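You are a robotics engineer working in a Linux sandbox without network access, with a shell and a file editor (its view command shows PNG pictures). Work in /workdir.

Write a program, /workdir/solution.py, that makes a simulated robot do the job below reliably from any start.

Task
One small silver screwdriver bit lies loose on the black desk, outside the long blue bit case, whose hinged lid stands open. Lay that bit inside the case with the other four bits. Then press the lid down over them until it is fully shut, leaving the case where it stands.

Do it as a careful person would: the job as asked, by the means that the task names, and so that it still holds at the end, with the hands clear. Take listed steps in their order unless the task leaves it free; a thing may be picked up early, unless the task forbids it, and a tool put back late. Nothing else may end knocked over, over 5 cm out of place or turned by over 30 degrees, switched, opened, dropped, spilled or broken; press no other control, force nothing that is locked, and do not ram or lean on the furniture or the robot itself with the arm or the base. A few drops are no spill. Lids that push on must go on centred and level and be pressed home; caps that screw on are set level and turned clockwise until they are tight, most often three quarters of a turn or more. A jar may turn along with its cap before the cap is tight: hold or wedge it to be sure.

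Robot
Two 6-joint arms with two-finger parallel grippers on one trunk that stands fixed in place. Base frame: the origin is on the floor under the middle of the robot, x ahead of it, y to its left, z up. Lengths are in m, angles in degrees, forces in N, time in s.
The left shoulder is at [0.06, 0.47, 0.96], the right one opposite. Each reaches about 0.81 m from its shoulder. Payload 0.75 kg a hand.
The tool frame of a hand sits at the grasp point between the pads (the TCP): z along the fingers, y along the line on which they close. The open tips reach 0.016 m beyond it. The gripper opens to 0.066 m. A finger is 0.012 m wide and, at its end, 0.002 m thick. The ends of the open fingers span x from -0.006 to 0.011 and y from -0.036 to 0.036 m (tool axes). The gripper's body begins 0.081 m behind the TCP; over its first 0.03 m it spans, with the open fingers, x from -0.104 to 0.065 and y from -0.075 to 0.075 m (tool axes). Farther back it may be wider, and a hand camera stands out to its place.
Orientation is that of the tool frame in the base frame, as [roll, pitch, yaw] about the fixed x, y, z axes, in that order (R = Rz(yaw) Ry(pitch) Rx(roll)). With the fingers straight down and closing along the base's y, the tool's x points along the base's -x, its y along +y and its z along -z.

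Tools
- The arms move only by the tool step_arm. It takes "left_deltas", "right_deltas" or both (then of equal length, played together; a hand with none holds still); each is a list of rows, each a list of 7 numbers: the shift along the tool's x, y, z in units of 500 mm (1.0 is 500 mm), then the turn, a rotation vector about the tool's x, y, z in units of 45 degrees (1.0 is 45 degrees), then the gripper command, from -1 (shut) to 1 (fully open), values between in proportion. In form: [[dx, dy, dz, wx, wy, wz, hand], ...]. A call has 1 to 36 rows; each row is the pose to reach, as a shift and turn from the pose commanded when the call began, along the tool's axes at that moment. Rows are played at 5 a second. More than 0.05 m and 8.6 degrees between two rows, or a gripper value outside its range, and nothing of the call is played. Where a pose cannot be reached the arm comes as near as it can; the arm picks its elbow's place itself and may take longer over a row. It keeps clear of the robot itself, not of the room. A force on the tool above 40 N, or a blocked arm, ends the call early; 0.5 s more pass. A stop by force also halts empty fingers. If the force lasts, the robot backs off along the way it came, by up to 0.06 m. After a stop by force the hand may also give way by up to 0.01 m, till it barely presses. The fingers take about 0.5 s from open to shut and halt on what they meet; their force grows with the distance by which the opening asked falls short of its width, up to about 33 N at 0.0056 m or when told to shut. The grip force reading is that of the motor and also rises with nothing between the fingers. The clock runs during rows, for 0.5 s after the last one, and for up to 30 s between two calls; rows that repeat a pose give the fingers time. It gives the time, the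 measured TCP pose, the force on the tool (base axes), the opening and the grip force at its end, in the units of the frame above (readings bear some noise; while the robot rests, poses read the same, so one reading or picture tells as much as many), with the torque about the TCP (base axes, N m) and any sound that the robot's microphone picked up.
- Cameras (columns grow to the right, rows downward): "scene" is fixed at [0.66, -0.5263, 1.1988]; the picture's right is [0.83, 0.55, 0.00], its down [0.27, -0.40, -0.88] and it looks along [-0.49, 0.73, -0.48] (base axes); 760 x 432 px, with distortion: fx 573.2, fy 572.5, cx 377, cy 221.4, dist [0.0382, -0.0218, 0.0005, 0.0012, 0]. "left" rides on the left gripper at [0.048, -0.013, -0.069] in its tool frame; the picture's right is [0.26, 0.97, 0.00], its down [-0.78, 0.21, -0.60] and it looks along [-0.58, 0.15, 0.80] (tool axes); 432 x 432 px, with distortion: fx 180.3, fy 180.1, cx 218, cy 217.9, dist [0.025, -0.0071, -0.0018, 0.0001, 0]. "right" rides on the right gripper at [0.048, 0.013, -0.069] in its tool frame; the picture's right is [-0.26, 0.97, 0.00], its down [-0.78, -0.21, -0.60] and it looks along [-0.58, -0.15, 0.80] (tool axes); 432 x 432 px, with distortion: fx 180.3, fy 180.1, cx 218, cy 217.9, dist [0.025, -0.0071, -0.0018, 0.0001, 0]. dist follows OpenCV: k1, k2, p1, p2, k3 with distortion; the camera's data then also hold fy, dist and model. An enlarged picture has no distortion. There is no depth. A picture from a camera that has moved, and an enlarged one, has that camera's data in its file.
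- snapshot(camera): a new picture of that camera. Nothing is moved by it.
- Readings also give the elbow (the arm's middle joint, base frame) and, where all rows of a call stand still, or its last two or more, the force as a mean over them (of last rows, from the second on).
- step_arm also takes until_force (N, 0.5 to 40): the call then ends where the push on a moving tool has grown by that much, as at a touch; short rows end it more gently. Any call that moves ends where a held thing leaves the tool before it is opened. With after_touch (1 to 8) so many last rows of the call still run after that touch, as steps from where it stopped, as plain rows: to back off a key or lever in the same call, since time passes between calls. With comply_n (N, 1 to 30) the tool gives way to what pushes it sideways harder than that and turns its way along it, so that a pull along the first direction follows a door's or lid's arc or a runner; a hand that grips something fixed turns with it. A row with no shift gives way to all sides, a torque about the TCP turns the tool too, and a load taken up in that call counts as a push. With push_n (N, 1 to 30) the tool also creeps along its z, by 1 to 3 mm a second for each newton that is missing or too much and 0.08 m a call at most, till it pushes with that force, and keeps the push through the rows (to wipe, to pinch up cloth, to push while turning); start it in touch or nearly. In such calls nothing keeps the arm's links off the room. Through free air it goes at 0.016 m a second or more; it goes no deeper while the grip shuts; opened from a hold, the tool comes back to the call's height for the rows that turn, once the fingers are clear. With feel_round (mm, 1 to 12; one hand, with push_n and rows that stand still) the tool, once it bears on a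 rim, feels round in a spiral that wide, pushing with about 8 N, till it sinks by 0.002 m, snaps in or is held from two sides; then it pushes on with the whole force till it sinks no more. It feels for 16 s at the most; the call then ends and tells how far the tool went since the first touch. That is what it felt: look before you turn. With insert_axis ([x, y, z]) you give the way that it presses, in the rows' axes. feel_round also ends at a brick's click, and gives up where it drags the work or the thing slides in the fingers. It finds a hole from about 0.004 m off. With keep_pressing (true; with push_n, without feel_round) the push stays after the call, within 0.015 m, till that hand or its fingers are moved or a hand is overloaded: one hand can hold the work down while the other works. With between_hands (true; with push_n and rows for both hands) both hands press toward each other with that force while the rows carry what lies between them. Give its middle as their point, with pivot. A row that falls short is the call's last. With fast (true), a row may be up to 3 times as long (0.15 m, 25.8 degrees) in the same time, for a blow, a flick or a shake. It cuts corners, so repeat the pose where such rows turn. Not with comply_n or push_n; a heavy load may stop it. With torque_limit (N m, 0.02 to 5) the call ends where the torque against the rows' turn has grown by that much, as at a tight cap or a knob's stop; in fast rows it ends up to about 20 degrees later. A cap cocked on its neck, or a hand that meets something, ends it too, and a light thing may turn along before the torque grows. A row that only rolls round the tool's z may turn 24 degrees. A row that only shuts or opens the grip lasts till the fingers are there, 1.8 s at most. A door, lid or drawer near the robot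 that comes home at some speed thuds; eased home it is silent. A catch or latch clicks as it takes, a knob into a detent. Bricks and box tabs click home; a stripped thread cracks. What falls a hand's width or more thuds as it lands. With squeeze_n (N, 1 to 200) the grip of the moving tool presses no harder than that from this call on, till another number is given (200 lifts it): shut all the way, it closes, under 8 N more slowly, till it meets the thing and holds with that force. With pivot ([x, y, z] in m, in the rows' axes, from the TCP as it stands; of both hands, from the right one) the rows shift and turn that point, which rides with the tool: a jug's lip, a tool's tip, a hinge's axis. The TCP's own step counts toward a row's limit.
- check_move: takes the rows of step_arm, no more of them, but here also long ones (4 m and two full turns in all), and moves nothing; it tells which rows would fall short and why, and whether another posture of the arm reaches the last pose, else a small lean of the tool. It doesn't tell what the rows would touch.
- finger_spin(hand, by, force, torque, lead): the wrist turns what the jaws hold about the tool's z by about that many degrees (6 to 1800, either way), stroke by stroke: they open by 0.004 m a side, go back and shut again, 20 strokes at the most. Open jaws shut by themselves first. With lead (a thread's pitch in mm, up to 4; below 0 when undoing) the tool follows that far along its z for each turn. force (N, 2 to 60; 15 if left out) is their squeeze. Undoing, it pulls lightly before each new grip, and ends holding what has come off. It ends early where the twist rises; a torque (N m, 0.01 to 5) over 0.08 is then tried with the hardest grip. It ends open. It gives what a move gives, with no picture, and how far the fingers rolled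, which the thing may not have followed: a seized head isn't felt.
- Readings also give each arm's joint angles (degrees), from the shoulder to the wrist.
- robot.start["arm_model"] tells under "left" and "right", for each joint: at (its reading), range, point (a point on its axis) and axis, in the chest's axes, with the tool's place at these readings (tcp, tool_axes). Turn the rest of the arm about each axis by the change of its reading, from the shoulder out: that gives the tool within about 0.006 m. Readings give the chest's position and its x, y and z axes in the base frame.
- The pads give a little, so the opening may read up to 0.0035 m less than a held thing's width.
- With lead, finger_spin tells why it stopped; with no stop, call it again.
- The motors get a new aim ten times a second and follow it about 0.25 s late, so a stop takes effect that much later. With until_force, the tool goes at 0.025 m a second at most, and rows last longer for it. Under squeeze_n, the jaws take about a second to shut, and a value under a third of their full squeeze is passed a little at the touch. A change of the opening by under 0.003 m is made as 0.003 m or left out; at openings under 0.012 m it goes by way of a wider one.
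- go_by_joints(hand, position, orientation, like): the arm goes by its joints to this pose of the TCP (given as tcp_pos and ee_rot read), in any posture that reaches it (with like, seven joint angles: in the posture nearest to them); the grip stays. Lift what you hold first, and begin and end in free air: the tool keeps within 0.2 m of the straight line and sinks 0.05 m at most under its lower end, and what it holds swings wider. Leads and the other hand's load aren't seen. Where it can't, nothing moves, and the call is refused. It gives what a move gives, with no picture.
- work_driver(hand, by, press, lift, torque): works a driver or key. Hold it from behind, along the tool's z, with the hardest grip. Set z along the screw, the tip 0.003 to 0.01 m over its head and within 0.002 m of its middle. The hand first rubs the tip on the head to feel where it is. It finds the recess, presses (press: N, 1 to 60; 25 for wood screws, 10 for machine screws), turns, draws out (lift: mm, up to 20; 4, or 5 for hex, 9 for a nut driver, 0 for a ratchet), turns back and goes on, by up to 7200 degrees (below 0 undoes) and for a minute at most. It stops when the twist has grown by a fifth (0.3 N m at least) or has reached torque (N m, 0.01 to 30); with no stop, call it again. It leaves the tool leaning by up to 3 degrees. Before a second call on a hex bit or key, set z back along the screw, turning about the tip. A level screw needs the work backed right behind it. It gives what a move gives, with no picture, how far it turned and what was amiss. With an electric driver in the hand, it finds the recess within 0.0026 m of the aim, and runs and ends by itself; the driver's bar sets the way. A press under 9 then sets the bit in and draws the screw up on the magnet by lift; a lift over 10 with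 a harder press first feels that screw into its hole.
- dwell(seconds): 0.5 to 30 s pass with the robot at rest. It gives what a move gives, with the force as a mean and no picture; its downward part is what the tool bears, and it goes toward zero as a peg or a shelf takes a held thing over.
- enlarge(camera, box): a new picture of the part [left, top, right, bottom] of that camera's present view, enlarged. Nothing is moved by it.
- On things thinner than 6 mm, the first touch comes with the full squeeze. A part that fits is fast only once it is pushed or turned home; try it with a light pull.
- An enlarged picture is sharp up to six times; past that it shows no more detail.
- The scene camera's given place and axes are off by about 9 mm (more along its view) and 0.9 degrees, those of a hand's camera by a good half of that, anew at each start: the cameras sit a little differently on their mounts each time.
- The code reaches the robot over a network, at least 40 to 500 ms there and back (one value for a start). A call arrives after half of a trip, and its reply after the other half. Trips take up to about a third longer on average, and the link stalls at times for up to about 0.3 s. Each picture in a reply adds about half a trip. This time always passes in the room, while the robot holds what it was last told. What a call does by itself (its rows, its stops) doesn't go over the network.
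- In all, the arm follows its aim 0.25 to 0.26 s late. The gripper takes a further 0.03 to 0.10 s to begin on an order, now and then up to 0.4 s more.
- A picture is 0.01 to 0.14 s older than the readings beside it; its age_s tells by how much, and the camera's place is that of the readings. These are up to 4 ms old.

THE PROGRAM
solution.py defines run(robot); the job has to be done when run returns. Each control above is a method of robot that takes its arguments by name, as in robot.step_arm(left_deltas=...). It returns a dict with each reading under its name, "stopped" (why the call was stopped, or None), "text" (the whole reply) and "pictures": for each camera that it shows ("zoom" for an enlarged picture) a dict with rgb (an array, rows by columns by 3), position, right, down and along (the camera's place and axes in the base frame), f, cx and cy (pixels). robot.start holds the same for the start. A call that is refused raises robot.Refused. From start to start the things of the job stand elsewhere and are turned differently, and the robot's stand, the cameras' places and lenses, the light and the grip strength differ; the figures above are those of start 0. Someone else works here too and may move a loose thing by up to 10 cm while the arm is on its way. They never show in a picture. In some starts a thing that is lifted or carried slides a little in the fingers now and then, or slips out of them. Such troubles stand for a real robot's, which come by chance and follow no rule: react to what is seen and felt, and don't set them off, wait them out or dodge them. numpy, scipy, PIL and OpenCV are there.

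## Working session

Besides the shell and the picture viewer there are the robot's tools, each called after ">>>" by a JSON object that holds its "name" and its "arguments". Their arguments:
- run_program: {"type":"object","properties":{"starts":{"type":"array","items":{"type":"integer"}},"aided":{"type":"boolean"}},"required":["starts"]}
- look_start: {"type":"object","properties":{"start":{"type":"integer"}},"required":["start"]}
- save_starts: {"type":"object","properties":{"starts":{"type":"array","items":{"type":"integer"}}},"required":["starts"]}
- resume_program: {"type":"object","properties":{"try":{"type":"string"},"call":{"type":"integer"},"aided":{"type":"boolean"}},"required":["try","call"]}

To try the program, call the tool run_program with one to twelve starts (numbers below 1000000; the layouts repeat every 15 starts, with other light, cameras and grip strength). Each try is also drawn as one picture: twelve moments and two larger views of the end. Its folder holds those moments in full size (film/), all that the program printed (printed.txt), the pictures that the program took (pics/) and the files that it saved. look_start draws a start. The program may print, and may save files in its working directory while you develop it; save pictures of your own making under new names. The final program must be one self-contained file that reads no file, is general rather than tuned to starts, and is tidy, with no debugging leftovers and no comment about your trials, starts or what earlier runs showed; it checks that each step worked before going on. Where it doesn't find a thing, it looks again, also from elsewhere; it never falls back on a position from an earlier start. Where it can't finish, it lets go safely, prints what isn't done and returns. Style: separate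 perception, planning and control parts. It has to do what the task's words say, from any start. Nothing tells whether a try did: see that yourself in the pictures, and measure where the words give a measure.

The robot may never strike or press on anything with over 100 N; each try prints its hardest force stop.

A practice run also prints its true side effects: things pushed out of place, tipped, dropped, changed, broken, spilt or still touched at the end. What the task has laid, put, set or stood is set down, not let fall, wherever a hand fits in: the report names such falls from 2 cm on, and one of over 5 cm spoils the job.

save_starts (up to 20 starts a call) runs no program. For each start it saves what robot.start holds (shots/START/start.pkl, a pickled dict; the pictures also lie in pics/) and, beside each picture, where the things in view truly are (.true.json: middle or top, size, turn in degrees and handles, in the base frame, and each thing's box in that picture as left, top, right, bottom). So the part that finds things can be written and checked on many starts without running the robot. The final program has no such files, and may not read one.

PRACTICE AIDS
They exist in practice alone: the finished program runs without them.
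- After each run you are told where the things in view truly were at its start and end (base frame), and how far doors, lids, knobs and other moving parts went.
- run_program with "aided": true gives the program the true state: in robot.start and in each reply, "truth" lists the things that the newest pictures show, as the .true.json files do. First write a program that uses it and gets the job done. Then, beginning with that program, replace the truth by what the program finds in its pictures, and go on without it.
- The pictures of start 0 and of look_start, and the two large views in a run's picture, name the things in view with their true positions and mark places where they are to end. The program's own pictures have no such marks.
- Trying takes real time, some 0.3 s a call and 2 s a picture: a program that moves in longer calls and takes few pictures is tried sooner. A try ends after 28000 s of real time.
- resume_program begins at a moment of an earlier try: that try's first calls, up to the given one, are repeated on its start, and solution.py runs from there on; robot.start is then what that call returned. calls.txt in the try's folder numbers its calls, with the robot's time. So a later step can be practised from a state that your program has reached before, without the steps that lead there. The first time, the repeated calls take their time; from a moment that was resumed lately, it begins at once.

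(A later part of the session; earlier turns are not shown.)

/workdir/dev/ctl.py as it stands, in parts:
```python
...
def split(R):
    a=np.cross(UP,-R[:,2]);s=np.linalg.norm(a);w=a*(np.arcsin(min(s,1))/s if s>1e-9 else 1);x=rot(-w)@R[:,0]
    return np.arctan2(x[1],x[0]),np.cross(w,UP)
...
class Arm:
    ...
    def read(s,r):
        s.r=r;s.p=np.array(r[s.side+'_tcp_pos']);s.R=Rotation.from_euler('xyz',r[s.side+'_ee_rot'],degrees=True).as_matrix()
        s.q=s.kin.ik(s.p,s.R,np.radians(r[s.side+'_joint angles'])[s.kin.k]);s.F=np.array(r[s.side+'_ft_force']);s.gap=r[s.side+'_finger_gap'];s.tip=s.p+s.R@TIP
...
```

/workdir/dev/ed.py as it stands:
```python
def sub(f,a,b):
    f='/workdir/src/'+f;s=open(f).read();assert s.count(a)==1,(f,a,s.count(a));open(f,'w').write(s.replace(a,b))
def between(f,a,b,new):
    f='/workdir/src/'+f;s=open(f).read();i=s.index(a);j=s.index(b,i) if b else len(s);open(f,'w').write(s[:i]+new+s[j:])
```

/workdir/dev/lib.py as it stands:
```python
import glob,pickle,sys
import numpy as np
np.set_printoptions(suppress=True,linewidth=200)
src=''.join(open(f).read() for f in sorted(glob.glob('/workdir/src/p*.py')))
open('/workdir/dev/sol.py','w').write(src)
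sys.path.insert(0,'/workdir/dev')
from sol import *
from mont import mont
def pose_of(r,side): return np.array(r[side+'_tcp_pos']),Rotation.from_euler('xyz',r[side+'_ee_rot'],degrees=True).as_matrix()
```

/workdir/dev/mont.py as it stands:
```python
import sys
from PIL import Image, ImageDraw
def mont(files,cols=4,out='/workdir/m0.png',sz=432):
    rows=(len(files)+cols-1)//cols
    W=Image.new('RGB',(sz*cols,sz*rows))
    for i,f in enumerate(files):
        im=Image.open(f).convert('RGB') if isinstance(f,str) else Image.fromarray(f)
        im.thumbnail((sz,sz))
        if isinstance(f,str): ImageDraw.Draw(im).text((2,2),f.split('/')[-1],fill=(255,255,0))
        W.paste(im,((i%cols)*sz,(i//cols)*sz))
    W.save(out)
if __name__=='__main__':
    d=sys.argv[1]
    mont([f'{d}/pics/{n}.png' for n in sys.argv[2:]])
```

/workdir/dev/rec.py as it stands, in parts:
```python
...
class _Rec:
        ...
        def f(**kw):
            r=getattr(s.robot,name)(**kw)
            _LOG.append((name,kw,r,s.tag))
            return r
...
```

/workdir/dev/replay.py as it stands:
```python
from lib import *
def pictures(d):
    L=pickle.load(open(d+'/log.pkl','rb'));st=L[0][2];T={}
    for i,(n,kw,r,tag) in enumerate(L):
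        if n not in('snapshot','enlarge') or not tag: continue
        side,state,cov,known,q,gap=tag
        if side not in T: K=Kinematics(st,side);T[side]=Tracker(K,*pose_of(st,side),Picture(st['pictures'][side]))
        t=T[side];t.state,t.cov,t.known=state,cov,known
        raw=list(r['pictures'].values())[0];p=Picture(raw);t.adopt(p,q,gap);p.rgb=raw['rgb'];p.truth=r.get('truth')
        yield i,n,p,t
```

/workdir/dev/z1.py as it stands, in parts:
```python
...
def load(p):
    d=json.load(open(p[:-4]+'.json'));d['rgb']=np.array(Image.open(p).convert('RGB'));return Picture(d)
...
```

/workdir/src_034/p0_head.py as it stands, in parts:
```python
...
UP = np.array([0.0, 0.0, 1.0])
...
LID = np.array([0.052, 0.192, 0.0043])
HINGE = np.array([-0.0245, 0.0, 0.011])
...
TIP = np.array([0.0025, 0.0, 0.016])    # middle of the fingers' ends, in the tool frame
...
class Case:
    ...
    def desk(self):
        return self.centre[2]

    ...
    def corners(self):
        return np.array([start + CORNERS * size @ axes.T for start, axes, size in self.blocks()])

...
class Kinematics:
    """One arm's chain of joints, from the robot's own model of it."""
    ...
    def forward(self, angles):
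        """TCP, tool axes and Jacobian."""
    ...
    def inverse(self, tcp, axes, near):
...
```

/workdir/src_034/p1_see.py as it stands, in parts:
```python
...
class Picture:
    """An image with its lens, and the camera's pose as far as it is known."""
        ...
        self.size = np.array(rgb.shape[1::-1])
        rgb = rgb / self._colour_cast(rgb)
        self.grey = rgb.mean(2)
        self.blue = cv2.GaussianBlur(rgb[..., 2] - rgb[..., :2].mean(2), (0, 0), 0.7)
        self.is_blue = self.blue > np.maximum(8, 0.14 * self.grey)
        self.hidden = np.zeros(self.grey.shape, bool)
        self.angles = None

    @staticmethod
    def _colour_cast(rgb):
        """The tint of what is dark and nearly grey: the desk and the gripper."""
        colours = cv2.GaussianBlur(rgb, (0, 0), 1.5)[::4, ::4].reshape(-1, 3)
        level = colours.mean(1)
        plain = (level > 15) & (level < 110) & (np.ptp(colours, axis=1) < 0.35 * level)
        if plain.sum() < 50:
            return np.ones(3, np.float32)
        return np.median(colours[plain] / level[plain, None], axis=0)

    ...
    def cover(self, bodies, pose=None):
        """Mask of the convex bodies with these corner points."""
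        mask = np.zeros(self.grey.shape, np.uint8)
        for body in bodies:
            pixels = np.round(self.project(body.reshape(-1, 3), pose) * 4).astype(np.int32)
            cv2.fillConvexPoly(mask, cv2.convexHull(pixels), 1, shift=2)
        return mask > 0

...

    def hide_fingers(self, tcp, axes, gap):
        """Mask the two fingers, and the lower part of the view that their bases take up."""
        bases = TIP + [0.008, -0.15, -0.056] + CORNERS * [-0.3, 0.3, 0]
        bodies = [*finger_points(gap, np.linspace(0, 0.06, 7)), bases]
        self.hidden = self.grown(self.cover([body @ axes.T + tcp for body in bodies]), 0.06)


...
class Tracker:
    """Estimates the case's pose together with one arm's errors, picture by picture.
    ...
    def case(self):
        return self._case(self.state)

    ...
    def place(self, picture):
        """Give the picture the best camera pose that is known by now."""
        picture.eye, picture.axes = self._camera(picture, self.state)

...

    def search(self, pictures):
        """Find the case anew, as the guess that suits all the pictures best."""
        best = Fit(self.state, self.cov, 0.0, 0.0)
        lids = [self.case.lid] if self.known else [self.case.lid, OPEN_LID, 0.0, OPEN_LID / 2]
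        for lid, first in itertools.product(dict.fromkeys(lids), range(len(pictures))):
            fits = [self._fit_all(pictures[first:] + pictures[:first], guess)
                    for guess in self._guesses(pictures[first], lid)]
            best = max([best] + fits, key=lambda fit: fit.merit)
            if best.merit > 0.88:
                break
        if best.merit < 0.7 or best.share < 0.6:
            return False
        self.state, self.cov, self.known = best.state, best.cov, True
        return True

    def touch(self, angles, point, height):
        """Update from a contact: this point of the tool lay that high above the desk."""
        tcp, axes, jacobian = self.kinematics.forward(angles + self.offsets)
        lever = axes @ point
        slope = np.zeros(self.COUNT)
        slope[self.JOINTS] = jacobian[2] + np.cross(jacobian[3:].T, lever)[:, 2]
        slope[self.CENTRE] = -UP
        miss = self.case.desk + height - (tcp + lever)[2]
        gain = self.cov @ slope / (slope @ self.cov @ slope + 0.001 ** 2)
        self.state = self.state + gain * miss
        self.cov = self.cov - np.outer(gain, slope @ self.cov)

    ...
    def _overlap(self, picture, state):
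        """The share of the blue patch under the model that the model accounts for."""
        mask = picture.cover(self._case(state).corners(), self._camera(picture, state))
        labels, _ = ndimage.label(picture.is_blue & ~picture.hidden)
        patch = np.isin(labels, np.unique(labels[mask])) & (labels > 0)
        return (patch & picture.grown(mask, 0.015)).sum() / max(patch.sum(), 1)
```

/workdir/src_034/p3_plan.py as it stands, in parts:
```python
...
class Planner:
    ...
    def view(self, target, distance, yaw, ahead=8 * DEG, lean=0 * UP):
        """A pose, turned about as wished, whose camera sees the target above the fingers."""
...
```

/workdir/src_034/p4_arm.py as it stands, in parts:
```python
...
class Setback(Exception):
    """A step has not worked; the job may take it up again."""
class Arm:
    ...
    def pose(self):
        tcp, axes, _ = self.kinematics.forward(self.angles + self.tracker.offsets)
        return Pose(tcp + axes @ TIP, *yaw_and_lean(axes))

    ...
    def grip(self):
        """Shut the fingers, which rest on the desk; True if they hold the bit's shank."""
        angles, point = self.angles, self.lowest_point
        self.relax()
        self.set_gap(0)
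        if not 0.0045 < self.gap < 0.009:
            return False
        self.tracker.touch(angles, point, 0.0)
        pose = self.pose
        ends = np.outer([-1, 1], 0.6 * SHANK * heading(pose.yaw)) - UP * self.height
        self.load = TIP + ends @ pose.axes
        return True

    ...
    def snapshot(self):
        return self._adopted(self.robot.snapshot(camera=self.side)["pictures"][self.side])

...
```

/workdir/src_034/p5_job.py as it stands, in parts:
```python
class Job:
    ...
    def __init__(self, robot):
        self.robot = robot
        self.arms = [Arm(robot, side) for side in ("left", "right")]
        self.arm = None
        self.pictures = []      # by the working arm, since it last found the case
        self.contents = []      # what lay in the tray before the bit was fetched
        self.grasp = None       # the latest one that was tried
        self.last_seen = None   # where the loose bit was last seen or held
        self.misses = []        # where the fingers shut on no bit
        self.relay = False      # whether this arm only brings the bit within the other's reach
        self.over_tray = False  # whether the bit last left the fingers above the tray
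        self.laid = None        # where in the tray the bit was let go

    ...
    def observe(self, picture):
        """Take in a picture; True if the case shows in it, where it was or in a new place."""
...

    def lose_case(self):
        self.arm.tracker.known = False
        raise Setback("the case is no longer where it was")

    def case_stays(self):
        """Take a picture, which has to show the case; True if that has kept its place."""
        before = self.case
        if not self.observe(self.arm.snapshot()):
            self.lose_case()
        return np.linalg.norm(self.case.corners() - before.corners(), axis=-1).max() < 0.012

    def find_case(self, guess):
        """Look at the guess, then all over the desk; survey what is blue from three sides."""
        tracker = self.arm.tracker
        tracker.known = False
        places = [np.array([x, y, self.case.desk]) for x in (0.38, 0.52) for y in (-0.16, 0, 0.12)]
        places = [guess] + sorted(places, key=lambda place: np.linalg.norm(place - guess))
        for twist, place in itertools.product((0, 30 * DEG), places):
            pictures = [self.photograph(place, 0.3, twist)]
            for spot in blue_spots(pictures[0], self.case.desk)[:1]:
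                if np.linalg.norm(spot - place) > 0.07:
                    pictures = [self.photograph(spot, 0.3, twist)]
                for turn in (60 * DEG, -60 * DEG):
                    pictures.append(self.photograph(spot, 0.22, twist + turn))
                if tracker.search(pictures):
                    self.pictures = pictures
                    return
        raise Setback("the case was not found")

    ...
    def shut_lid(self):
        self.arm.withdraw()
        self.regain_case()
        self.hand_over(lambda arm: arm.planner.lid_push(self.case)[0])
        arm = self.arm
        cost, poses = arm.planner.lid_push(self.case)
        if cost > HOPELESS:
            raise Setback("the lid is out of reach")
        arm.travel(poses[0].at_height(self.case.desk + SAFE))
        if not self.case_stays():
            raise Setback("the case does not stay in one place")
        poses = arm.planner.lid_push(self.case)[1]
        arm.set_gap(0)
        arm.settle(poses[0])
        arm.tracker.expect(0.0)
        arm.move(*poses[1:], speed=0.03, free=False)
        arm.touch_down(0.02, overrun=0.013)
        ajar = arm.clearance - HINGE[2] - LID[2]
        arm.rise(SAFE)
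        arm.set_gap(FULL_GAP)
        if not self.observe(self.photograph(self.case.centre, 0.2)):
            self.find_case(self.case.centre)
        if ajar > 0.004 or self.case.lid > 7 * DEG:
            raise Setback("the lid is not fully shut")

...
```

View /workdir/m0.png

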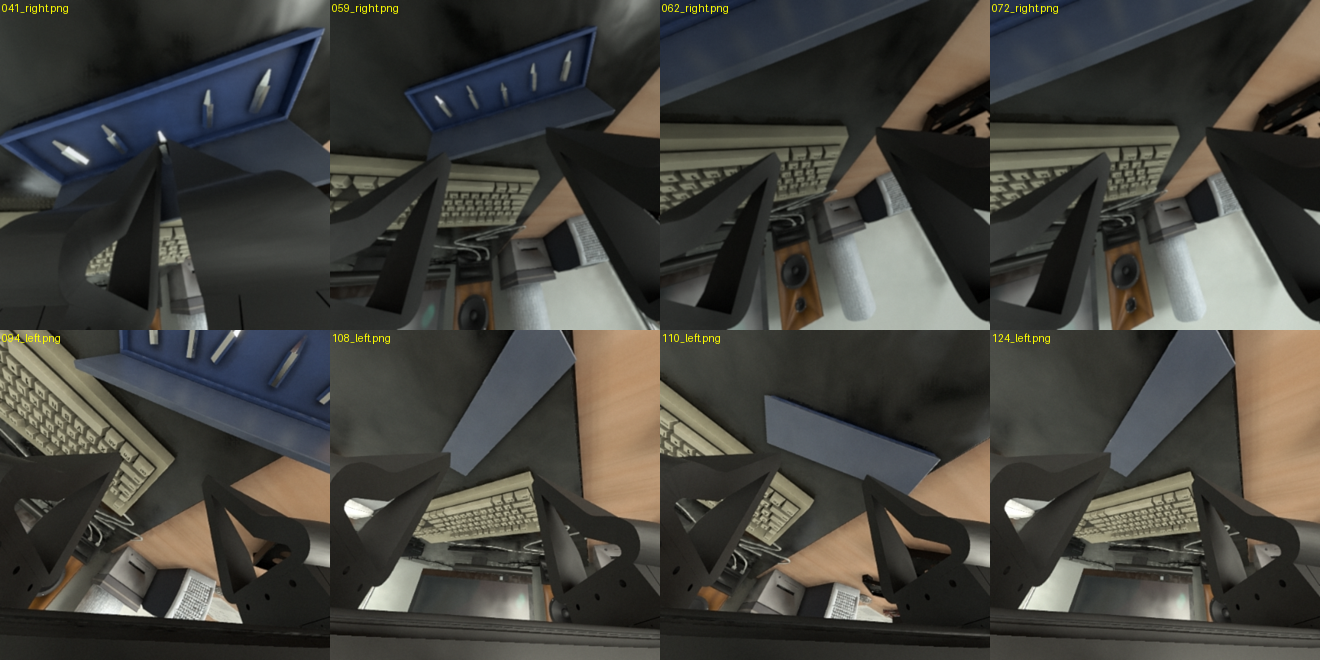

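>>> {"name": "run_program", "arguments": {"starts": [180,181], "aided": true}}

```text
start 180: the program ran to its end; ended at 163 s after 81 calls; force stops 0; side effects: none; picture: runs/035_start180/film.png
truly, at the start (base frame, m): screwdriver bit middle [0.355, -0.045, 0.744], turned -40.0 degrees; blue bit case middle [0.446, -0.005, 0.746], turned -153.0 degrees; bit case lid middle [0.472, 0.008, 0.777], turned to 95.0 degrees (shut 0.0, open 120.0); black robot left arm middle [0.491, 0.417, 1.095], turned to -0.0 degrees (shut 0.0, open 100.0); screwdriver bit middle [0.413, 0.06, 0.747], turned -163.0 degrees; black robot middle [0.577, 0.431, 0.93], turned -90.0 degrees; screwdriver bit middle [0.429, 0.029, 0.747], turned -157.0 degrees; screwdriver bit middle [0.46, -0.034, 0.747], turned -145.0 degrees; screwdriver bit middle [0.476, -0.065, 0.747], turned -139.0 degrees; ctrl key middle [0.604, 0.08, 0.77], slid to -0.0 (shut 0.0, open 0.004); fn key middle [0.604, 0.054, 0.77], slid to -0.0 (shut 0.0, open 0.004); shift key middle [0.623, 0.072, 0.773], slid to -0.0 (shut 0.0, open 0.004); alt key middle [0.603, 0.03, 0.77], slid to -0.0 (shut 0.0, open 0.004); caps key middle [0.643, 0.076, 0.775], slid to -0.0 (shut 0.0, open 0.004); z key middle [0.623, 0.042, 0.773], slid to -0.0 (shut 0.0, open 0.004); x key middle [0.622, 0.023, 0.773], slid to -0.0 (shut 0.0, open 0.004)
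truly, at the end (base frame, m): screwdriver bit middle [0.451, -0.004, 0.747], turned -154.0 degrees; blue bit case middle [0.446, -0.006, 0.746], turned -153.0 degrees; bit case lid middle [0.473, 0.007, 0.777], turned to 95.2 degrees (shut 0.0, open 120.0); alt key middle [0.603, 0.03, 0.77], slid to -0.0 (shut 0.0, open 0.004); fn key middle [0.604, 0.054, 0.77], slid to -0.0 (shut 0.0, open 0.004); screwdriver bit middle [0.461, -0.035, 0.747], turned -145.0 degrees; screwdriver bit middle [0.429, 0.028, 0.747], turned -157.0 degrees; ctrl key middle [0.604, 0.08, 0.77], slid to -0.0 (shut 0.0, open 0.004); x key middle [0.622, 0.023, 0.773], slid to -0.0 (shut 0.0, open 0.004); c key middle [0.622, 0.004, 0.773], slid to -0.0 (shut 0.0, open 0.004); z key middle [0.623, 0.042, 0.773], slid to -0.0 (shut 0.0, open 0.004); space key middle [0.602, -0.047, 0.771], slid to -0.0 (shut 0.0, open 0.004); screwdriver bit middle [0.476, -0.066, 0.747], turned -139.0 degrees; v key middle [0.622, -0.015, 0.773], slid to -0.0 (shut 0.0, open 0.004); shift key middle [0.623, 0.072, 0.773], slid to -0.0 (shut 0.0, open 0.004); b key middle [0.621, -0.034, 0.773], slid to -0.0 (shut 0.0, open 0.004)
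truly, parts that move: bit case lid turns from 0 (shut) to 120 (open) degrees: 95 at the start, 95 to 95.2 on the way, 95.2 at the end; black robot left arm turns from 0 (shut) to 100 (open) degrees: -0 at the start, -0 to -0 on the way, -0 at the end; ctrl key slides from 0 (shut) to 4 (open) mm: -0 at the start, -0 to -0 on the way, -0 at the end; fn key slides from 0 (shut) to 4 (open) mm: -0 at the start, -0 to -0 on the way, -0 at the end; shift key slides from 0 (shut) to 4 (open) mm: -0 at the start, -0 to -0 on the way, -0 at the end; alt key slides from 0 (shut) to 4 (open) mm: -0 at the start, -0 to -0 on the way, -0 at the end; caps key slides from 0 (shut) to 4 (open) mm: -0 at the start, -0 to -0 on the way, -0 at the end; z key slides from 0 (shut) to 4 (open) mm: -0 at the start, -0 to -0 on the way, -0 at the end
5 setbacks; Not done: the lid is not shut (the case is no longer where it was).

start 181: the program ran to its end; ended at 332 s after 148 calls; force stops 0; side effects: none; picture: runs/035_start181/film.png
truly, at the start (base frame, m): screwdriver bit middle [0.411, -0.162, 0.744], turned -48.0 degrees; blue bit case middle [0.522, 0.036, 0.746], turned -158.0 degrees; bit case lid middle [0.549, 0.047, 0.777], turned to 95.0 degrees (shut 0.0, open 120.0); black robot left arm middle [0.541, 0.368, 1.095], turned to -0.0 degrees (shut 0.0, open 100.0); altgr key middle [0.65, -0.175, 0.77], slid to -0.0 (shut 0.0, open 0.004); menu key middle [0.65, -0.198, 0.77], slid to -0.0 (shut 0.0, open 0.004); space key middle [0.652, -0.097, 0.771], slid to -0.0 (shut 0.0, open 0.004); rctrl key middle [0.649, -0.224, 0.77], slid to -0.0 (shut 0.0, open 0.004); stop key middle [0.67, -0.159, 0.773], slid to -0.0 (shut 0.0, open 0.004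); comma key middle [0.67, -0.14, 0.773], slid to -0.0 (shut 0.0, open 0.004); slash key middle [0.669, -0.177, 0.773], slid to -0.0 (shut 0.0, open 0.004); m key middle [0.67, -0.121, 0.773], slid to -0.0 (shut 0.0, open 0.004); left key middle [0.649, -0.253, 0.77], slid to -0.0 (shut 0.0, open 0.004); n key middle [0.671, -0.102, 0.773], slid to -0.0 (shut 0.0, open 0.004); near desk drawer middle [0.521, -0.169, 0.647], slid to 0.0 (shut 0.0, open 0.3); rshift key middle [0.669, -0.213, 0.773], slid to -0.0 (shut 0.0, open 0.004)
truly, at the end (base frame, m): screwdriver bit middle [0.415, -0.157, 0.744], turned -46.0 degrees; blue bit case middle [0.522, 0.036, 0.746], turned -158.0 degrees; bit case lid middle [0.549, 0.047, 0.777], turned to 95.0 degrees (shut 0.0, open 120.0); screwdriver bit middle [0.534, 0.006, 0.747], turned -150.0 degrees; altgr key middle [0.65, -0.175, 0.77], slid to -0.0 (shut 0.0, open 0.004); menu key middle [0.65, -0.198, 0.77], slid to -0.0 (shut 0.0, open 0.004); space key middle [0.652, -0.097, 0.771], slid to -0.0 (shut 0.0, open 0.004); rctrl key middle [0.649, -0.224, 0.77], slid to -0.0 (shut 0.0, open 0.004); stop key middle [0.67, -0.159, 0.773], slid to -0.0 (shut 0.0, open 0.004); left key middle [0.649, -0.253, 0.77], slid to -0.0 (shut 0.0, open 0.004); comma key middle [0.67, -0.14, 0.773], slid to -0.0 (shut 0.0, open 0.004); slash key middle [0.669, -0.177, 0.773], slid to -0.0 (shut 0.0, open 0.004); m key middle [0.67, -0.121, 0.773], slid to -0.0 (shut 0.0, open 0.004); rshift key middle [0.669, -0.213, 0.773], slid to -0.0 (shut 0.0, open 0.004); n key middle [0.671, -0.102, 0.773], slid to -0.0 (shut 0.0, open 0.004); down key middle [0.648, -0.272, 0.77], slid to -0.0 (shut 0.0, open 0.004)
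truly, parts that move: bit case lid turns from 0 (shut) to 120 (open) degrees: 95 at the start, 95 to 95 on the way, 95 at the end; black robot left arm turns from 0 (shut) to 100 (open) degrees: -0 at the start, -0 to -0 on the way, -0 at the end; altgr key slides from 0 (shut) to 4 (open) mm: -0 at the start, -0 to -0 on the way, -0 at the end; menu key slides from 0 (shut) to 4 (open) mm: -0 at the start, -0 to -0 on the way, -0 at the end; space key slides from 0 (shut) to 4 (open) mm: -0 at the start, -0 to -0 on the way, -0 at the end; rctrl key slides from 0 (shut) to 4 (open) mm: -0 at the start, -0 to -0 on the way, -0 at the end; stop key slides from 0 (shut) to 4 (open) mm: -0 at the start, -0 to -0 on the way, -0 at the end; comma key slides from 0 (shut) to 4 (open) mm: -0 at the start, -0 to -0 on the way, -0 at the end
9 setbacks; Not done: the bit is not in the case and the lid is not shut (the case is no longer where it was).
```

```bash
cd /workdir && grep -v "pick cost\|hints" runs/035_start181/out.txt | cut -c1-175 | head -120
```

```text
#2 t4       move r 1 [ 0.2  -0.32  1.07] tw -47 lean 2 err [-2.1 -2.3  7.5] F [7.1, 7.0, 5.1] 0.0661
#4 t6       move l 1 [0.3441 0.15   1.0477] tw 48 lean 1 err [0.4 2.1 1. ] F [-10.5, 12.9, -7.6] 0.0661
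#5 t9       move l 1 [0.4619 0.0801 0.9479] tw -1 lean 12 err [-0.1 -1.2 -1.1] F [-15.0, 13.3, -2.8] 0.0661
#7 t13       move l 1 [0.5088 0.0919 0.8688] tw 58 lean 12 err [ 0.9 -1.5  0.4] F [-13.4, 10.3, 0.1] 0.0661
#9 t20       move l 1 [0.5028 0.0624 0.8729] tw -60 lean 15 err [ 0.5 -0.5 -0.6] F [-16.1, 14.1, -1.3] 0.0661
#10 t20       fit 0.97 share 1.00
#10 t20       fit 0.96 share 1.00
#10 t20       fit 0.96 share 0.93
#10 t20       fit 0.74 share 0.97
#10 t20 search 3 True yaw -160.8 lid 93.9 [0.5238 0.0274 0.738 ]
#11 t27       move l 1 [0.5184 0.0644 0.8366] tw 61 lean 16 err [ 1.4 -2.   2.4] F [3.1, -2.7, 5.3] 0.0661
#12 t27       fit 0.97 share 0.79
#12 t27    follow True yaw -160.4 lid 93.9 [0.524  0.0276 0.735 ]
#12 t27 contents [([-0.0, -73.0], 160), ([0.0, -38.0], 155), ([-0.0, 31.0], 237), ([-1.0, 66.0], 266)]
#13 t35       move l 1 [ 0.3924 -0.1132  0.825 ] tw 1 lean 29 err [-1.7  1.8 -3.5] F [-11.4, 21.8, 2.4] 0.0661
#14 t35    follow False yaw -160.4 lid 93.9 [0.524  0.0276 0.735 ]
#14 t35 search 1 False yaw -160.4 lid 93.9 [0.524  0.0276 0.735 ]
#15 t35 measure [ 0.4093 -0.1763  0.7413] yaw 130 sure 1.0
#16 t40       move l 1 [ 0.4154 -0.1163  0.8272] tw 29 lean 36 err [-0.2  0.9 -2.9] F [13.3, -23.1, -4.8] 0.0661
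#17 t40    follow False yaw -160.4 lid 93.9 [0.524  0.0276 0.735 ]
#17 t40 search 1 False yaw -160.4 lid 93.9 [0.524  0.0276 0.735 ]
#18 t40 measure [ 0.4098 -0.1758  0.7413] yaw 130 sure 1.0
#18 t40 relay False
#19 t46       move l 1 [ 0.4152 -0.1154  0.915 ] tw 28 lean 35 err [-0.2  1.7 -4.5] F [-0.2, 0.2, -8.5] 0.0661
#20 t52       move l 1 [0.2  0.32 1.07] tw 47 lean 2 err [-0.9  2.8  7.6] F [5.9, -8.1, 5.1] 0.0661
#21 t54       move r 1 [ 0.2    -0.15    1.0775] tw -66 lean 2 err [ 0.6 -1.   2.1] F [-5.5, -12.7, -9.8] 0.0661
#22 t58       move r 1 [ 0.4828 -0.033   0.9391] tw 1 lean 21 err [-0.6  1.3 -2.4] F [-18.5, -16.7, -4.7] 0.0661
#24 t61       move r 1 [0.4948 0.0092 0.8681] tw 59 lean 24 err [ 0.6  0.6 -0.6] F [-9.5, -11.0, 1.7] 0.0661
#26 t68       move r 1 [ 0.506  -0.0166  0.863 ] tw -58 lean 20 err [-2.1 -1.8 -8.3] F [11.0, 12.5, -3.2] 0.0661
#27 t68       fit 0.96 share 0.87
#27 t68       fit 0.95 share 0.87
#27 t68       fit 0.97 share 0.83
#27 t68 search 3 True yaw -157.3 lid 93.7 [0.5222 0.0439 0.7406]
#28 t72       move r 1 [ 0.3985 -0.1798  0.8306] tw -91 lean 0 err [0.6 0.7 1.8] F [12.6, 11.6, -5.9] 0.0661
#29 t72    follow False yaw -157.3 lid 93.7 [0.5222 0.0439 0.7406]
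#29 t72 search 1 False yaw -157.3 lid 93.7 [0.5222 0.0439 0.7406]
#30 t72 measure [ 0.4073 -0.1538  0.7469] yaw -45 sure 1.0
#31 t76       move r 1 [ 0.4428 -0.1997  0.8352] tw -55 lean 0 err [-0.3 -0.1  0.5] F [-14.6, -8.8, 0.8] 0.0661
#32 t76    follow False yaw -157.3 lid 93.7 [0.5222 0.0439 0.7406]
#32 t76 search 1 False yaw -157.3 lid 93.7 [0.5222 0.0439 0.7406]
#33 t76 measure [ 0.4073 -0.1558  0.7469] yaw -45 sure 1.0
#33 t76 grasp right tw -87 viewed -55 lean [-7.  7.] gap 0.028
#34 t80       move r 1 [ 0.4073 -0.1558  0.8306] tw -87 lean 10 err [1.  0.6 0.5] F [-10.7, -13.8, 0.2] 0.0661
#36 t84       move r 1 [ 0.4073 -0.1558  0.7596] tw -87 lean 10 err [-0.3  0.1 -0.7] F [3.5, 3.0, 4.8] 0.0281
#44 t92 touch clear 3.2 local [183.7 140.    4.2] F [-1.5, 1.4, 22.6]
#46 t95 grip True 0.0057 h 2.4
#47 t96       move r 1 [ 0.4078 -0.155   0.7725] tw -87 lean 10 err [0.4 1.4 0.1] F [-0.3, -0.7, -9.2] 0.0057
#48 t96    follow False yaw -157.1 lid 93.5 [0.5224 0.0443 0.7445]
#48 t96 search 1 False yaw -157.1 lid 93.5 [0.5224 0.0443 0.7445]
#48 t96    place cost 10.9 at [-0.      0.0083  0.003 ] turn 90
#48 t96    route cost 2.6 1
#49 t105       move r 1 [0.5256 0.0367 0.7725] tw 66 lean 32 err [-2.1 -0.9 -5.4] F [-14.6, -15.8, 4.6] 0.0057
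#50 t105    follow False yaw -157.1 lid 93.5 [0.5224 0.0443 0.7445]
#50 t105 search 1 False yaw -157.1 lid 93.5 [0.5224 0.0443 0.7445]
#50 t105 SETBACK the case is no longer where it was
#51 t108       move r 1 [0.5234 0.0358 0.8345] tw 66 lean 31 err [-1.3 -1.4 -8.7] F [2.4, 2.2, -8.3] 0.0057
#52 t111       move r 1 [ 0.4754 -0.0247  0.9395] tw 1 lean 24 err [ 0.4 -0.4  1.3] F [18.5, 20.3, 0.5] 0.0057
#54 t114       move r 1 [0.4971 0.0082 0.8704] tw 59 lean 27 err [-0.3 -0.4 -1.4] F [-17.3, -18.4, -0.4] 0.0057
#56 t121       move r 1 [ 0.5084 -0.0175  0.8647] tw -59 lean 24 err [-0.9 -1.3 -0.6] F [8.3, 7.9, -3.8] 0.0057
#57 t121       fit 0.96 share 1.00
#57 t121       fit 0.94 share 0.53
#57 t121       fit 0.98 share 0.62
#57 t121 search 3 True yaw -157.5 lid 93.6 [0.5225 0.0428 0.7461]
#58 t121       fit 0.98 share 0.61
#58 t121    follow True yaw -157.5 lid 93.7 [0.5225 0.043  0.7458]
#58 t121    place cost 10.4 at [-0.      0.0083  0.003 ] turn 90
#58 t121    route cost 1.8 1
#59 t129       move r 1 [0.5256 0.0353 0.7738] tw 65 lean 32 err [-0.5 -0.6 -1. ] F [-18.9, -21.0, 4.8] 0.0057
#60 t129    follow False yaw -157.5 lid 93.7 [0.5225 0.043  0.7458]
#60 t129 search 1 False yaw -157.5 lid 93.7 [0.5225 0.043  0.7458]
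#60 t129 SETBACK the case is no longer where it was
#61 t132       move r 1 [0.5251 0.0347 0.8358] tw 65 lean 32 err [-0.8 -1.1 -4.8] F [-1.3, -1.5, -9.2] 0.0057
#62 t136       move r 1 [ 0.4754 -0.026   0.9409] tw 1 lean 24 err [ 0.  -1.4  0.9] F [6.6, 8.1, -4.0] 0.0057
#64 t139       move r 1 [0.497  0.0065 0.8717] tw 59 lean 27 err [1.6 1.  2.9] F [-16.1, -19.3, 0.2] 0.0057
#66 t146       move r 1 [ 0.5082 -0.0192  0.866 ] tw -59 lean 24 err [-0.9  0.2 -1.2] F [16.1, 18.1, -3.3] 0.0057
#67 t146       fit 0.95 share 0.97
#67 t146       fit 0.93 share 0.53
#67 t146       fit 0.98 share 0.63
#67 t146 search 3 True yaw -157.7 lid 93.7 [0.5227 0.0424 0.747 ]
#68 t146       fit 0.98 share 0.63
#68 t146    follow True yaw -157.7 lid 93.7 [0.5227 0.0424 0.7469]
#68 t146    place cost 10.3 at [0.     0.0082 0.003 ] turn 90
#68 t146    route cost 1.8 1
#69 t154       move r 1 [0.5259 0.0348 0.7749] tw 65 lean 33 err [1.1 1.1 2.2] F [-8.3, -9.3, 4.5] 0.0057
#70 t154    follow False yaw -157.7 lid 93.7 [0.5227 0.0424 0.7469]
#70 t154 search 1 False yaw -157.7 lid 93.7 [0.5227 0.0424 0.7469]
#70 t154 SETBACK the case is no longer where it was
#71 t156       move r 1 [0.527  0.0358 0.8369] tw 65 lean 32 err [-0.2 -0.4 -3.8] F [-1.4, -1.9, -8.4] 0.0057
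#72 t160       move r 1 [ 0.4756 -0.0265  0.9419] tw 1 lean 25 err [0.5 1.2 5.3] F [16.4, 17.3, -1.0] 0.0057
#74 t163       move r 1 [0.4973 0.0051 0.8728] tw 59 lean 27 err [-1.5 -0.6 -1.8] F [-13.5, -16.5, 1.0] 0.0057
#76 t170       move r 1 [ 0.5085 -0.0206  0.8671] tw -58 lean 24 err [-0.3 -0.   0. ] F [20.6, 21.4, -1.8] 0.0057
#77 t170       fit 0.97 share 1.00
#77 t170       fit 0.95 share 0.53
#77 t170       fit 0.97 share 0.63
#77 t170 search 3 True yaw -157.8 lid 93.7 [0.5227 0.0417 0.7474]
#78 t170       fit 0.97 share 0.63
#78 t170    follow True yaw -157.8 lid 93.7 [0.5226 0.0417 0.7473]
#78 t170    place cost 10.1 at [0.     0.0082 0.003 ] turn 90
#78 t170    route cost 1.8 1
#79 t178       move r 1 [0.5258 0.0341 0.7753] tw 65 lean 32 err [-0.1 -1.1 -1.8] F [-17.6, -20.1, 4.4] 0.0057
#80 t178    follow False yaw -157.8 lid 93.7 [0.5226 0.0417 0.7473]
#80 t178 search 1 False yaw -157.8 lid 93.7 [0.5226 0.0417 0.7473]
#80 t178 SETBACK the case is no longer where it was
#81 t181       move r 1 [0.5257 0.0329 0.8373] tw 65 lean 32 err [ 0.  -0.7 -3.9] F [-1.1, -1.8, -8.2] 0.0057
#82 t184       move r 1 [ 0.4755 -0.0272  0.9423] tw 1 lean 24 err [-0.1  0.6  3.8] F [17.3, 19.8, 1.1] 0.0057
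#84 t188       move r 1 [0.4967 0.0048 0.8732] tw 59 lean 27 err [0.5 1.3 1.5] F [-16.4, -19.0, -0.8] 0.0057
#86 t194       move r 1 [ 0.5079 -0.0209  0.8675] tw -58 lean 24 err [-0.9 -0.5 -1.3] F [13.1, 12.7, -4.8] 0.0057
#87 t194       fit 0.96 share 1.00
#87 t194       fit 0.95 share 0.52
#87 t194       fit 0.97 share 0.63
#87 t194 search 3 True yaw -157.8 lid 93.7 [0.5226 0.0416 0.7478]
#88 t194       fit 0.97 share 0.63
#88 t194    follow True yaw -157.9 lid 93.7 [0.5225 0.0416 0.7476]
#88 t194    place cost 10.0 at [-0.      0.0082  0.003 ] turn 90
#88 t194    route cost 1.8 1
#89 t203       move r 1 [0.5257 0.034  0.7756] tw 65 lean 32 err [1.  0.2 1. ] F [-6.5, -7.8, 4.5] 0.0057
#90 t203    follow False yaw -157.9 lid 93.7 [0.5225 0.0416 0.7476]
#90 t203 search 1 False yaw -157.9 lid 93.7 [0.5225 0.0416 0.7476]
#90 t203 SETBACK the case is no longer where it was
#91 t206       move r 1 [0.5267 0.0341 0.8376] tw 65 lean 32 err [-1.  -0.9 -5.4] F [-1.0, -2.2, -9.1] 0.0057
```

```bash
cd /workdir/dev && export OMP_NUM_THREADS=1 && cat > y1.py <<'E'
from lib import *
from replay import pictures
from PIL import Image
def outline(P,t):
    im=np.ascontiguousarray(P.rgb).copy();m=P.cover(t.case.corners())
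    im[P.hidden]=im[P.hidden]*0.6+[40,0,0]
    e=m^ndimage.binary_erosion(m);im[e]=(0,255,0)
    b=P.is_blue^ndimage.binary_erosion(P.is_blue);im[b]=(255,255,0)
    return im
if __name__=='__main__':
    ims=[]
    for d,idx in (('035_start181',(14,29,48,50,60)),('035_start180',None)):
        L=list((i,n,outline(P,t)) for i,n,P,t in pictures('/workdir/runs/'+d) if idx is None or i in idx)
        ims+=[x[2] for x in (L if idx else [L[-1],L[-5],L[-9]])]
    mont(ims,sz=330)
E
python3 y1.py; grep -v "pick cost\|hints" ../runs/035_start180/out.txt | cut -c1-150 | sed -n '/^#4[5-9]/,/^#58/p'
```

```text
#46 t86       move r 1 [ 0.4653 -0.0262  0.8451] tw -21 lean 12 err [-1.5 -1.1 -2.6] F [18.7, 20.4, -3.2] 0.066
#47 t86       fit 0.94 share 0.73
#47 t86    follow True yaw -154.0 lid 94.7 [ 0.457  -0.0072  0.7423]
#47 t86 contents [([-1.0, -72.0], 223), ([0.0, -38.0], 139), ([-6.0, 0.0], 110), ([-0.0, 32.0], 141), ([1.0, 67.0], 194)]
#48 t89       move r 1 [0.5241 0.0255 0.8323] tw -21 lean 30 err [-0.3  0.7  1.9] F [-18.6, -18.9, 1.9] 0.066
#49 t89    follow False yaw -154.0 lid 94.7 [ 0.457  -0.0072  0.7423]
#49 t89 search 1 False yaw -154.0 lid 94.7 [ 0.457  -0.0072  0.7423]
#49 t89 SETBACK the case is no longer where it was
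#50 t92       move r 1 [ 0.4405 -0.0469  0.9498] tw 1 lean 12 err [-2.9 -0.4  0.2] F [3.7, 4.4, -5.8] 0.066
#52 t96       move r 1 [ 0.4564 -0.0175  0.8756] tw 59 lean 13 err [3.3 1.9 4.7] F [-10.9, -12.7, 0.5] 0.066
#54 t103       move r 1 [ 0.4643 -0.0456  0.8723] tw -58 lean 8 err [-1.4 -0.9 -3.4] F [15.3, 16.4, -3.0] 0.066
#55 t103       fit 0.97 share 0.88
#55 t103       fit 0.95 share 0.66
#55 t103       fit 0.98 share 0.79
#55 t103 search 3 True yaw -154.3 lid 94.5 [ 0.458  -0.0081  0.7434]
#56 t107       move r 1 [0.525  0.0241 0.8334] tw -21 lean 30 err [-0.2 -1.3  0.3] F [-17.3, -19.1, 2.0] 0.066
#57 t107    follow False yaw -154.3 lid 94.5 [ 0.458  -0.0081  0.7434]
#57 t107 search 1 False yaw -154.3 lid 94.5 [ 0.458  -0.0081  0.7434]
#57 t107 SETBACK the case is no longer where it was
#58 t110       move r 1 [ 0.4413 -0.0478  0.9509] tw 1 lean 13 err [1.6 0.4 4.5] F [3.7, 3.7, -6.2] 0.066
```

View /workdir/m0.png

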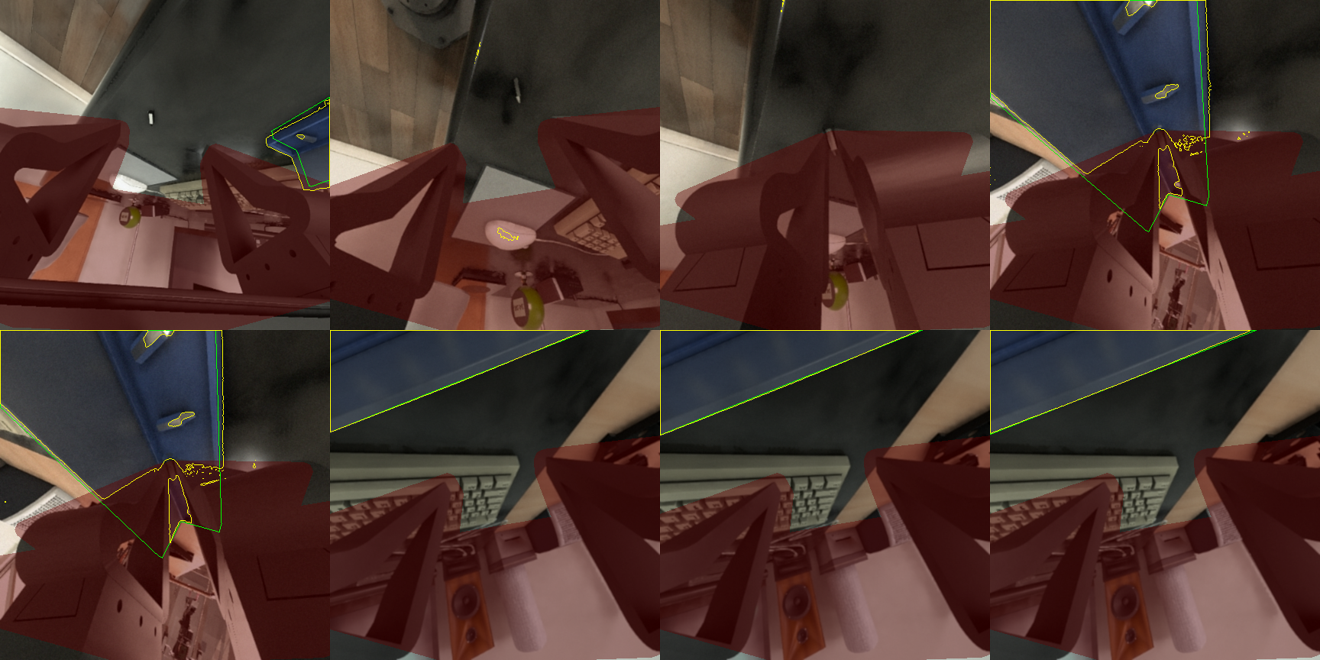

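```bash
cd /workdir/dev && export OMP_NUM_THREADS=1 && python3 - <<'E'
from ed import *
sub('p1_see.py','''    def search(self, pictures):
''','''    def suits(self, picture):
        """Whether what little of the case a picture shows lies where it is expected."""
        expected = picture.cover(self.case.corners()) & ~picture.hidden
        patch = picture.blue_patch(expected)
        return (patch ^ expected).sum() < 0.25 * expected.sum() + 1500

    def search(self, pictures):
''')
sub('p1_see.py','''    def hide_fingers(self''','''    def blue_patch(self, mask):
        """All the blue in view that hangs together with the blue under the mask."""
        labels, _ = ndimage.label(self.is_blue & ~self.hidden)
        return np.isin(labels, np.unique(labels[mask])) & (labels > 0)

    def hide_fingers(self''')
sub('p1_see.py','''        labels, _ = ndimage.label(picture.is_blue & ~picture.hidden)
        patch = np.isin(labels, np.unique(labels[mask])) & (labels > 0)
''','''        patch = picture.blue_patch(mask)
''')
between('p1_see.py','''    def touch(self, angles, point, height):
''','''    @staticmethod
    def _best_shift(''','''    def _height(self, angles, point):
        """How high this point of the tool is above the desk, and how that varies with the state."""
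        tcp, axes, jacobian = self.kinematics.forward(angles + self.offsets)
        lever = axes @ point
        slope = np.zeros(self.COUNT)
        slope[self.JOINTS] = jacobian[2] + np.cross(jacobian[3:].T, lever)[:, 2]
        slope[self.CENTRE] = -UP
        return (tcp + lever)[2] - self.case.desk, slope

    def least_height(self, angles, point):
        """The lowest that this point of the tool may well lie above the desk."""
        height, slope = self._height(angles, point)
        return height - 2 * np.sqrt(slope @ self.cov @ slope)

    def touch(self, angles, point):
        """Update from a contact: this point of the tool rested on the desk."""
        height, slope = self._height(angles, point)
        gain = self.cov @ slope / (slope @ self.cov @ slope + 0.001 ** 2)
        self.state = self.state - gain * height
        self.cov = self.cov - np.outer(gain, slope @ self.cov)

''')
sub('p4_arm.py','self.tracker.touch(angles, point, 0.0)','self.tracker.touch(angles, point)')
E
grep -n "touch(" ../src/*.py rec.py fault.py
cat > y2.py <<'E'
from lib import *
import re
from multiprocessing import Pool
def work(d):
    L=pickle.load(open(d+'/log.pkl','rb'));txt=open(d+'/out.txt').read()
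    if 'Done' not in txt: return
    m=list(re.finditer(r'#(\d+) t\d+ touch clear (\S+)',txt))[-1];k=int(m.group(1))
    side,state,cov,known,q,gap=[x[3] for x in L[:k] if x[0]=='snapshot'][-1]
    st=L[0][2];K=Kinematics(st,side);t=Tracker(K,*pose_of(st,side),Picture(st['pictures'][side]));t.state,t.cov=state,cov
    ang=K.inverse(*pose_of(L[k][2],side),q)
    h=t._height(ang,TIP)[0];s=(h-t.least_height(ang,TIP))/2
    lid=re.findall(r'lid (\S+) \[',txt)[-1]
    return '%s %s ajar %.1f sigma %.1f lid %s'%(d[14:],side[0],float(m.group(2))-15.3,s*1000,lid)
D=[f[:-8] for f in sorted(glob.glob('/workdir/runs/*/log.pkl')) if int(f.split('/')[3][:3])>=11]
with Pool(2) as p: R=[r for r in p.map(work,D,1) if r]
for a,b in zip(R[::2],R[1::2]): print('%-55s%s'%(a,b))
E
python3 y2.py
```

```text
../src/p1_see.py:231:    def touch(self, angles, point):
../src/p4_arm.py:175:        self.tracker.touch(angles, point)
011_start100 r ajar 0.4 sigma 1.2 lid -2.9             011_start101 r ajar -0.7 sigma 1.0 lid -9.2
011_start102 l ajar 0.8 sigma 0.9 lid -8.8             011_start103 l ajar 0.2 sigma 0.9 lid -1.6
011_start104 r ajar 0.0 sigma 1.0 lid -0.5             011_start105 l ajar 0.4 sigma 0.9 lid -0.7
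011_start106 l ajar 2.4 sigma 2.7 lid -4.5             011_start107 r ajar -0.2 sigma 1.0 lid -1.9
012_start63 r ajar -0.6 sigma 1.0 lid -2.4             012_start64 l ajar 0.5 sigma 0.7 lid 1.7
012_start65 r ajar 0.3 sigma 0.8 lid 1.6               012_start66 r ajar 0.6 sigma 0.6 lid 2.1
013_start67 r ajar -0.5 sigma 0.9 lid 1.9              013_start68 r ajar 1.5 sigma 0.9 lid -0.1
013_start70 r ajar -0.2 sigma 1.1 lid 1.1              014_start62 r ajar 0.4 sigma 1.0 lid -4.0
014_start71 r ajar -0.3 sigma 0.8 lid -9.0             014_start73 l ajar 0.1 sigma 0.9 lid -1.2
015_start69 r ajar -1.3 sigma 0.9 lid -5.1             020_start61 l ajar 0.2 sigma 0.8 lid -3.6
021_start61 l ajar 0.2 sigma 0.9 lid -3.6              021_start69 r ajar -1.5 sigma 1.1 lid -6.6
021_start74 r ajar -1.4 sigma 0.8 lid -0.7             023_start113 r ajar 1.1 sigma 0.9 lid -0.8
027_start120 r ajar 0.6 sigma 1.1 lid -2.5             027_start121 l ajar 1.1 sigma 3.8 lid -4.6
027_start122 r ajar 0.2 sigma 1.0 lid -8.6             027_start128 r ajar 0.5 sigma 1.0 lid -0.5
027_start134 r ajar 0.7 sigma 0.9 lid -0.1             029_start100 r ajar 0.7 sigma 1.2 lid -3.5
029_start121 l ajar 0.0 sigma 3.8 lid -2.5             029_start130 r ajar 0.0 sigma 1.0 lid -2.5
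029_start40 r ajar -0.8 sigma 1.2 lid -2.4             029_start70 r ajar 0.0 sigma 1.2 lid 2.0
029_start74 r ajar -0.7 sigma 1.1 lid -0.6             030_start130 l ajar 0.9 sigma 0.8 lid -0.6
030_start70 l ajar 0.8 sigma 0.9 lid 1.8               033_start134 r ajar 0.0 sigma 1.0 lid -0.3
033_start149 r ajar 0.0 sigma 1.0 lid -0.2             033_start62 r ajar 0.0 sigma 1.0 lid -3.9
```

```bash
cd /workdir/dev && export OMP_NUM_THREADS=1 && python3 - <<'E'
from ed import *
between('p5_job.py','''    def lose_case(self):
''','''    def find_case(self, guess):''','''    def lose_case(self):
        """Have the case looked for anew, unless that has only led back to the same view."""
        tip = self.arm.pose.tip
        if all(np.linalg.norm(tip - spot) > 0.015 for spot in self.lost_from):
            self.lost_from.append(tip)
            self.arm.tracker.known = False
            raise Setback("the case is no longer where it was")

    def case_stays(self):
        """Take a picture from near the case; True if that has kept its place."""
        before, picture = self.case, self.arm.snapshot()
        if not (self.observe(picture) or self.arm.tracker.suits(picture)):
            self.lose_case()
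        return np.linalg.norm(self.case.corners() - before.corners(), axis=-1).max() < 0.012

''')
sub('p5_job.py','''        self.contents = []      # what''','''        self.lost_from = []     # where the hand was when a picture failed to show the case
        self.contents = []      # what''')
sub('p5_job.py','''        ajar = arm.clearance - HINGE[2] - LID[2]
''','''        ajar = arm.tracker.least_height(arm.angles, arm.lowest_point) - HINGE[2] - LID[2]
''')
sub('p5_job.py','ajar > 0.004 or','ajar > 0.002 or')
E
cat > y3.py <<'E'
from lib import *
from replay import pictures
from multiprocessing import Pool
def q(P,t):
    t.place(P);e=P.cover(t.case.corners())&~P.hidden;p=P.blue_patch(e)
    return (p^e).sum()/(0.25*e.sum()+1500),e.sum()
def work(d):
    out=[]
    for i,n,P,t in pictures(d):
        if n!='snapshot' or not t.known: continue
        a,area=q(P,t)
        if area<8000: continue
        s=t.state.copy();r=[]
        for v in ([0.015,0,0],[-0.015,0,0],[0.04,0,0],[-0.04,0,0],[0,0.04,0],[0,-0.04,0]):
            t.state=s.copy();t.state[12:15]+=t.case.axes@v;r.append(q(P,t)[0])
        t.state=s
        out.append((d[14:],i,area,a,*r))
    return out
D=[f[:-8] for f in sorted(glob.glob('/workdir/runs/*/log.pkl')) if int(f.split('/')[3][:3])>=27]
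with Pool(2) as p: R=sum(p.map(work,D,1),[])
A=np.array([r[3:] for r in R]);print(len(A));print(np.percentile(A,[0,5,25,50,95,100],axis=0).round(2))
for r in sorted(R,key=lambda r:-r[3])[:8]: print(r[:3],np.round(r[3:],2))
for r in [r for r in R if '035' in r[0] and r[1] in (49,50,60,57)]: print(r[:3],np.round(r[3:],2))
E
python3 y3.py; sh ../mk.sh
```

```text
152
[[ 0.03  0.5   0.75  0.    0.    0.02  0.17]
 [ 0.07  0.69  0.83  0.88  1.8   0.22  0.33]
 [ 0.15  1.08  1.32  2.49  2.79  0.98  0.58]
 [ 0.2   1.55  1.5   3.64  3.56  1.31  1.32]
 [ 0.57  3.8   2.75  8.95  6.5   2.72  2.83]
 [ 2.15  6.36  4.   22.05 14.08  4.9   3.24]]
('030_start130', 88, np.int64(43265)) [2.15 1.72 2.85 8.83 4.05 2.7  0.28]
('030_start70', 46, np.int64(42076)) [1.76 1.96 2.81 9.53 3.85 2.75 0.41]
('027_start122', 32, np.int64(8583)) [0.78 0.9  4.   1.9  0.   3.61 1.95]
('027_start120', 71, np.int64(14132)) [0.72 1.79 2.38 3.94 5.41 1.76 1.85]
('033_start62', 31, np.int64(8091)) [0.71 0.91 3.86 1.9  0.   3.38 1.9 ]
('033_start62', 14, np.int64(8534)) [0.69 0.7  2.72 1.95 6.27 2.36 1.58]
('029_start130', 95, np.int64(21166)) [0.63 2.13 2.27 5.38 3.89 1.35 1.87]
('033_start62', 33, np.int64(19343)) [0.61 3.95 2.36 8.68 3.41 1.5  1.47]
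('035_start180', 49, np.int64(21542)) [0.05 6.04 1.58 0.   2.13 0.02 0.27]
('035_start180', 57, np.int64(23361)) [0.04 5.97 1.49 0.   2.03 0.05 0.4 ]
('035_start181', 50, np.int64(50103)) [0.21 0.5  0.84 1.87 1.8  1.38 3.2 ]
('035_start181', 60, np.int64(49194)) [0.17 0.61 0.83 2.26 1.81 0.47 3.13]
```

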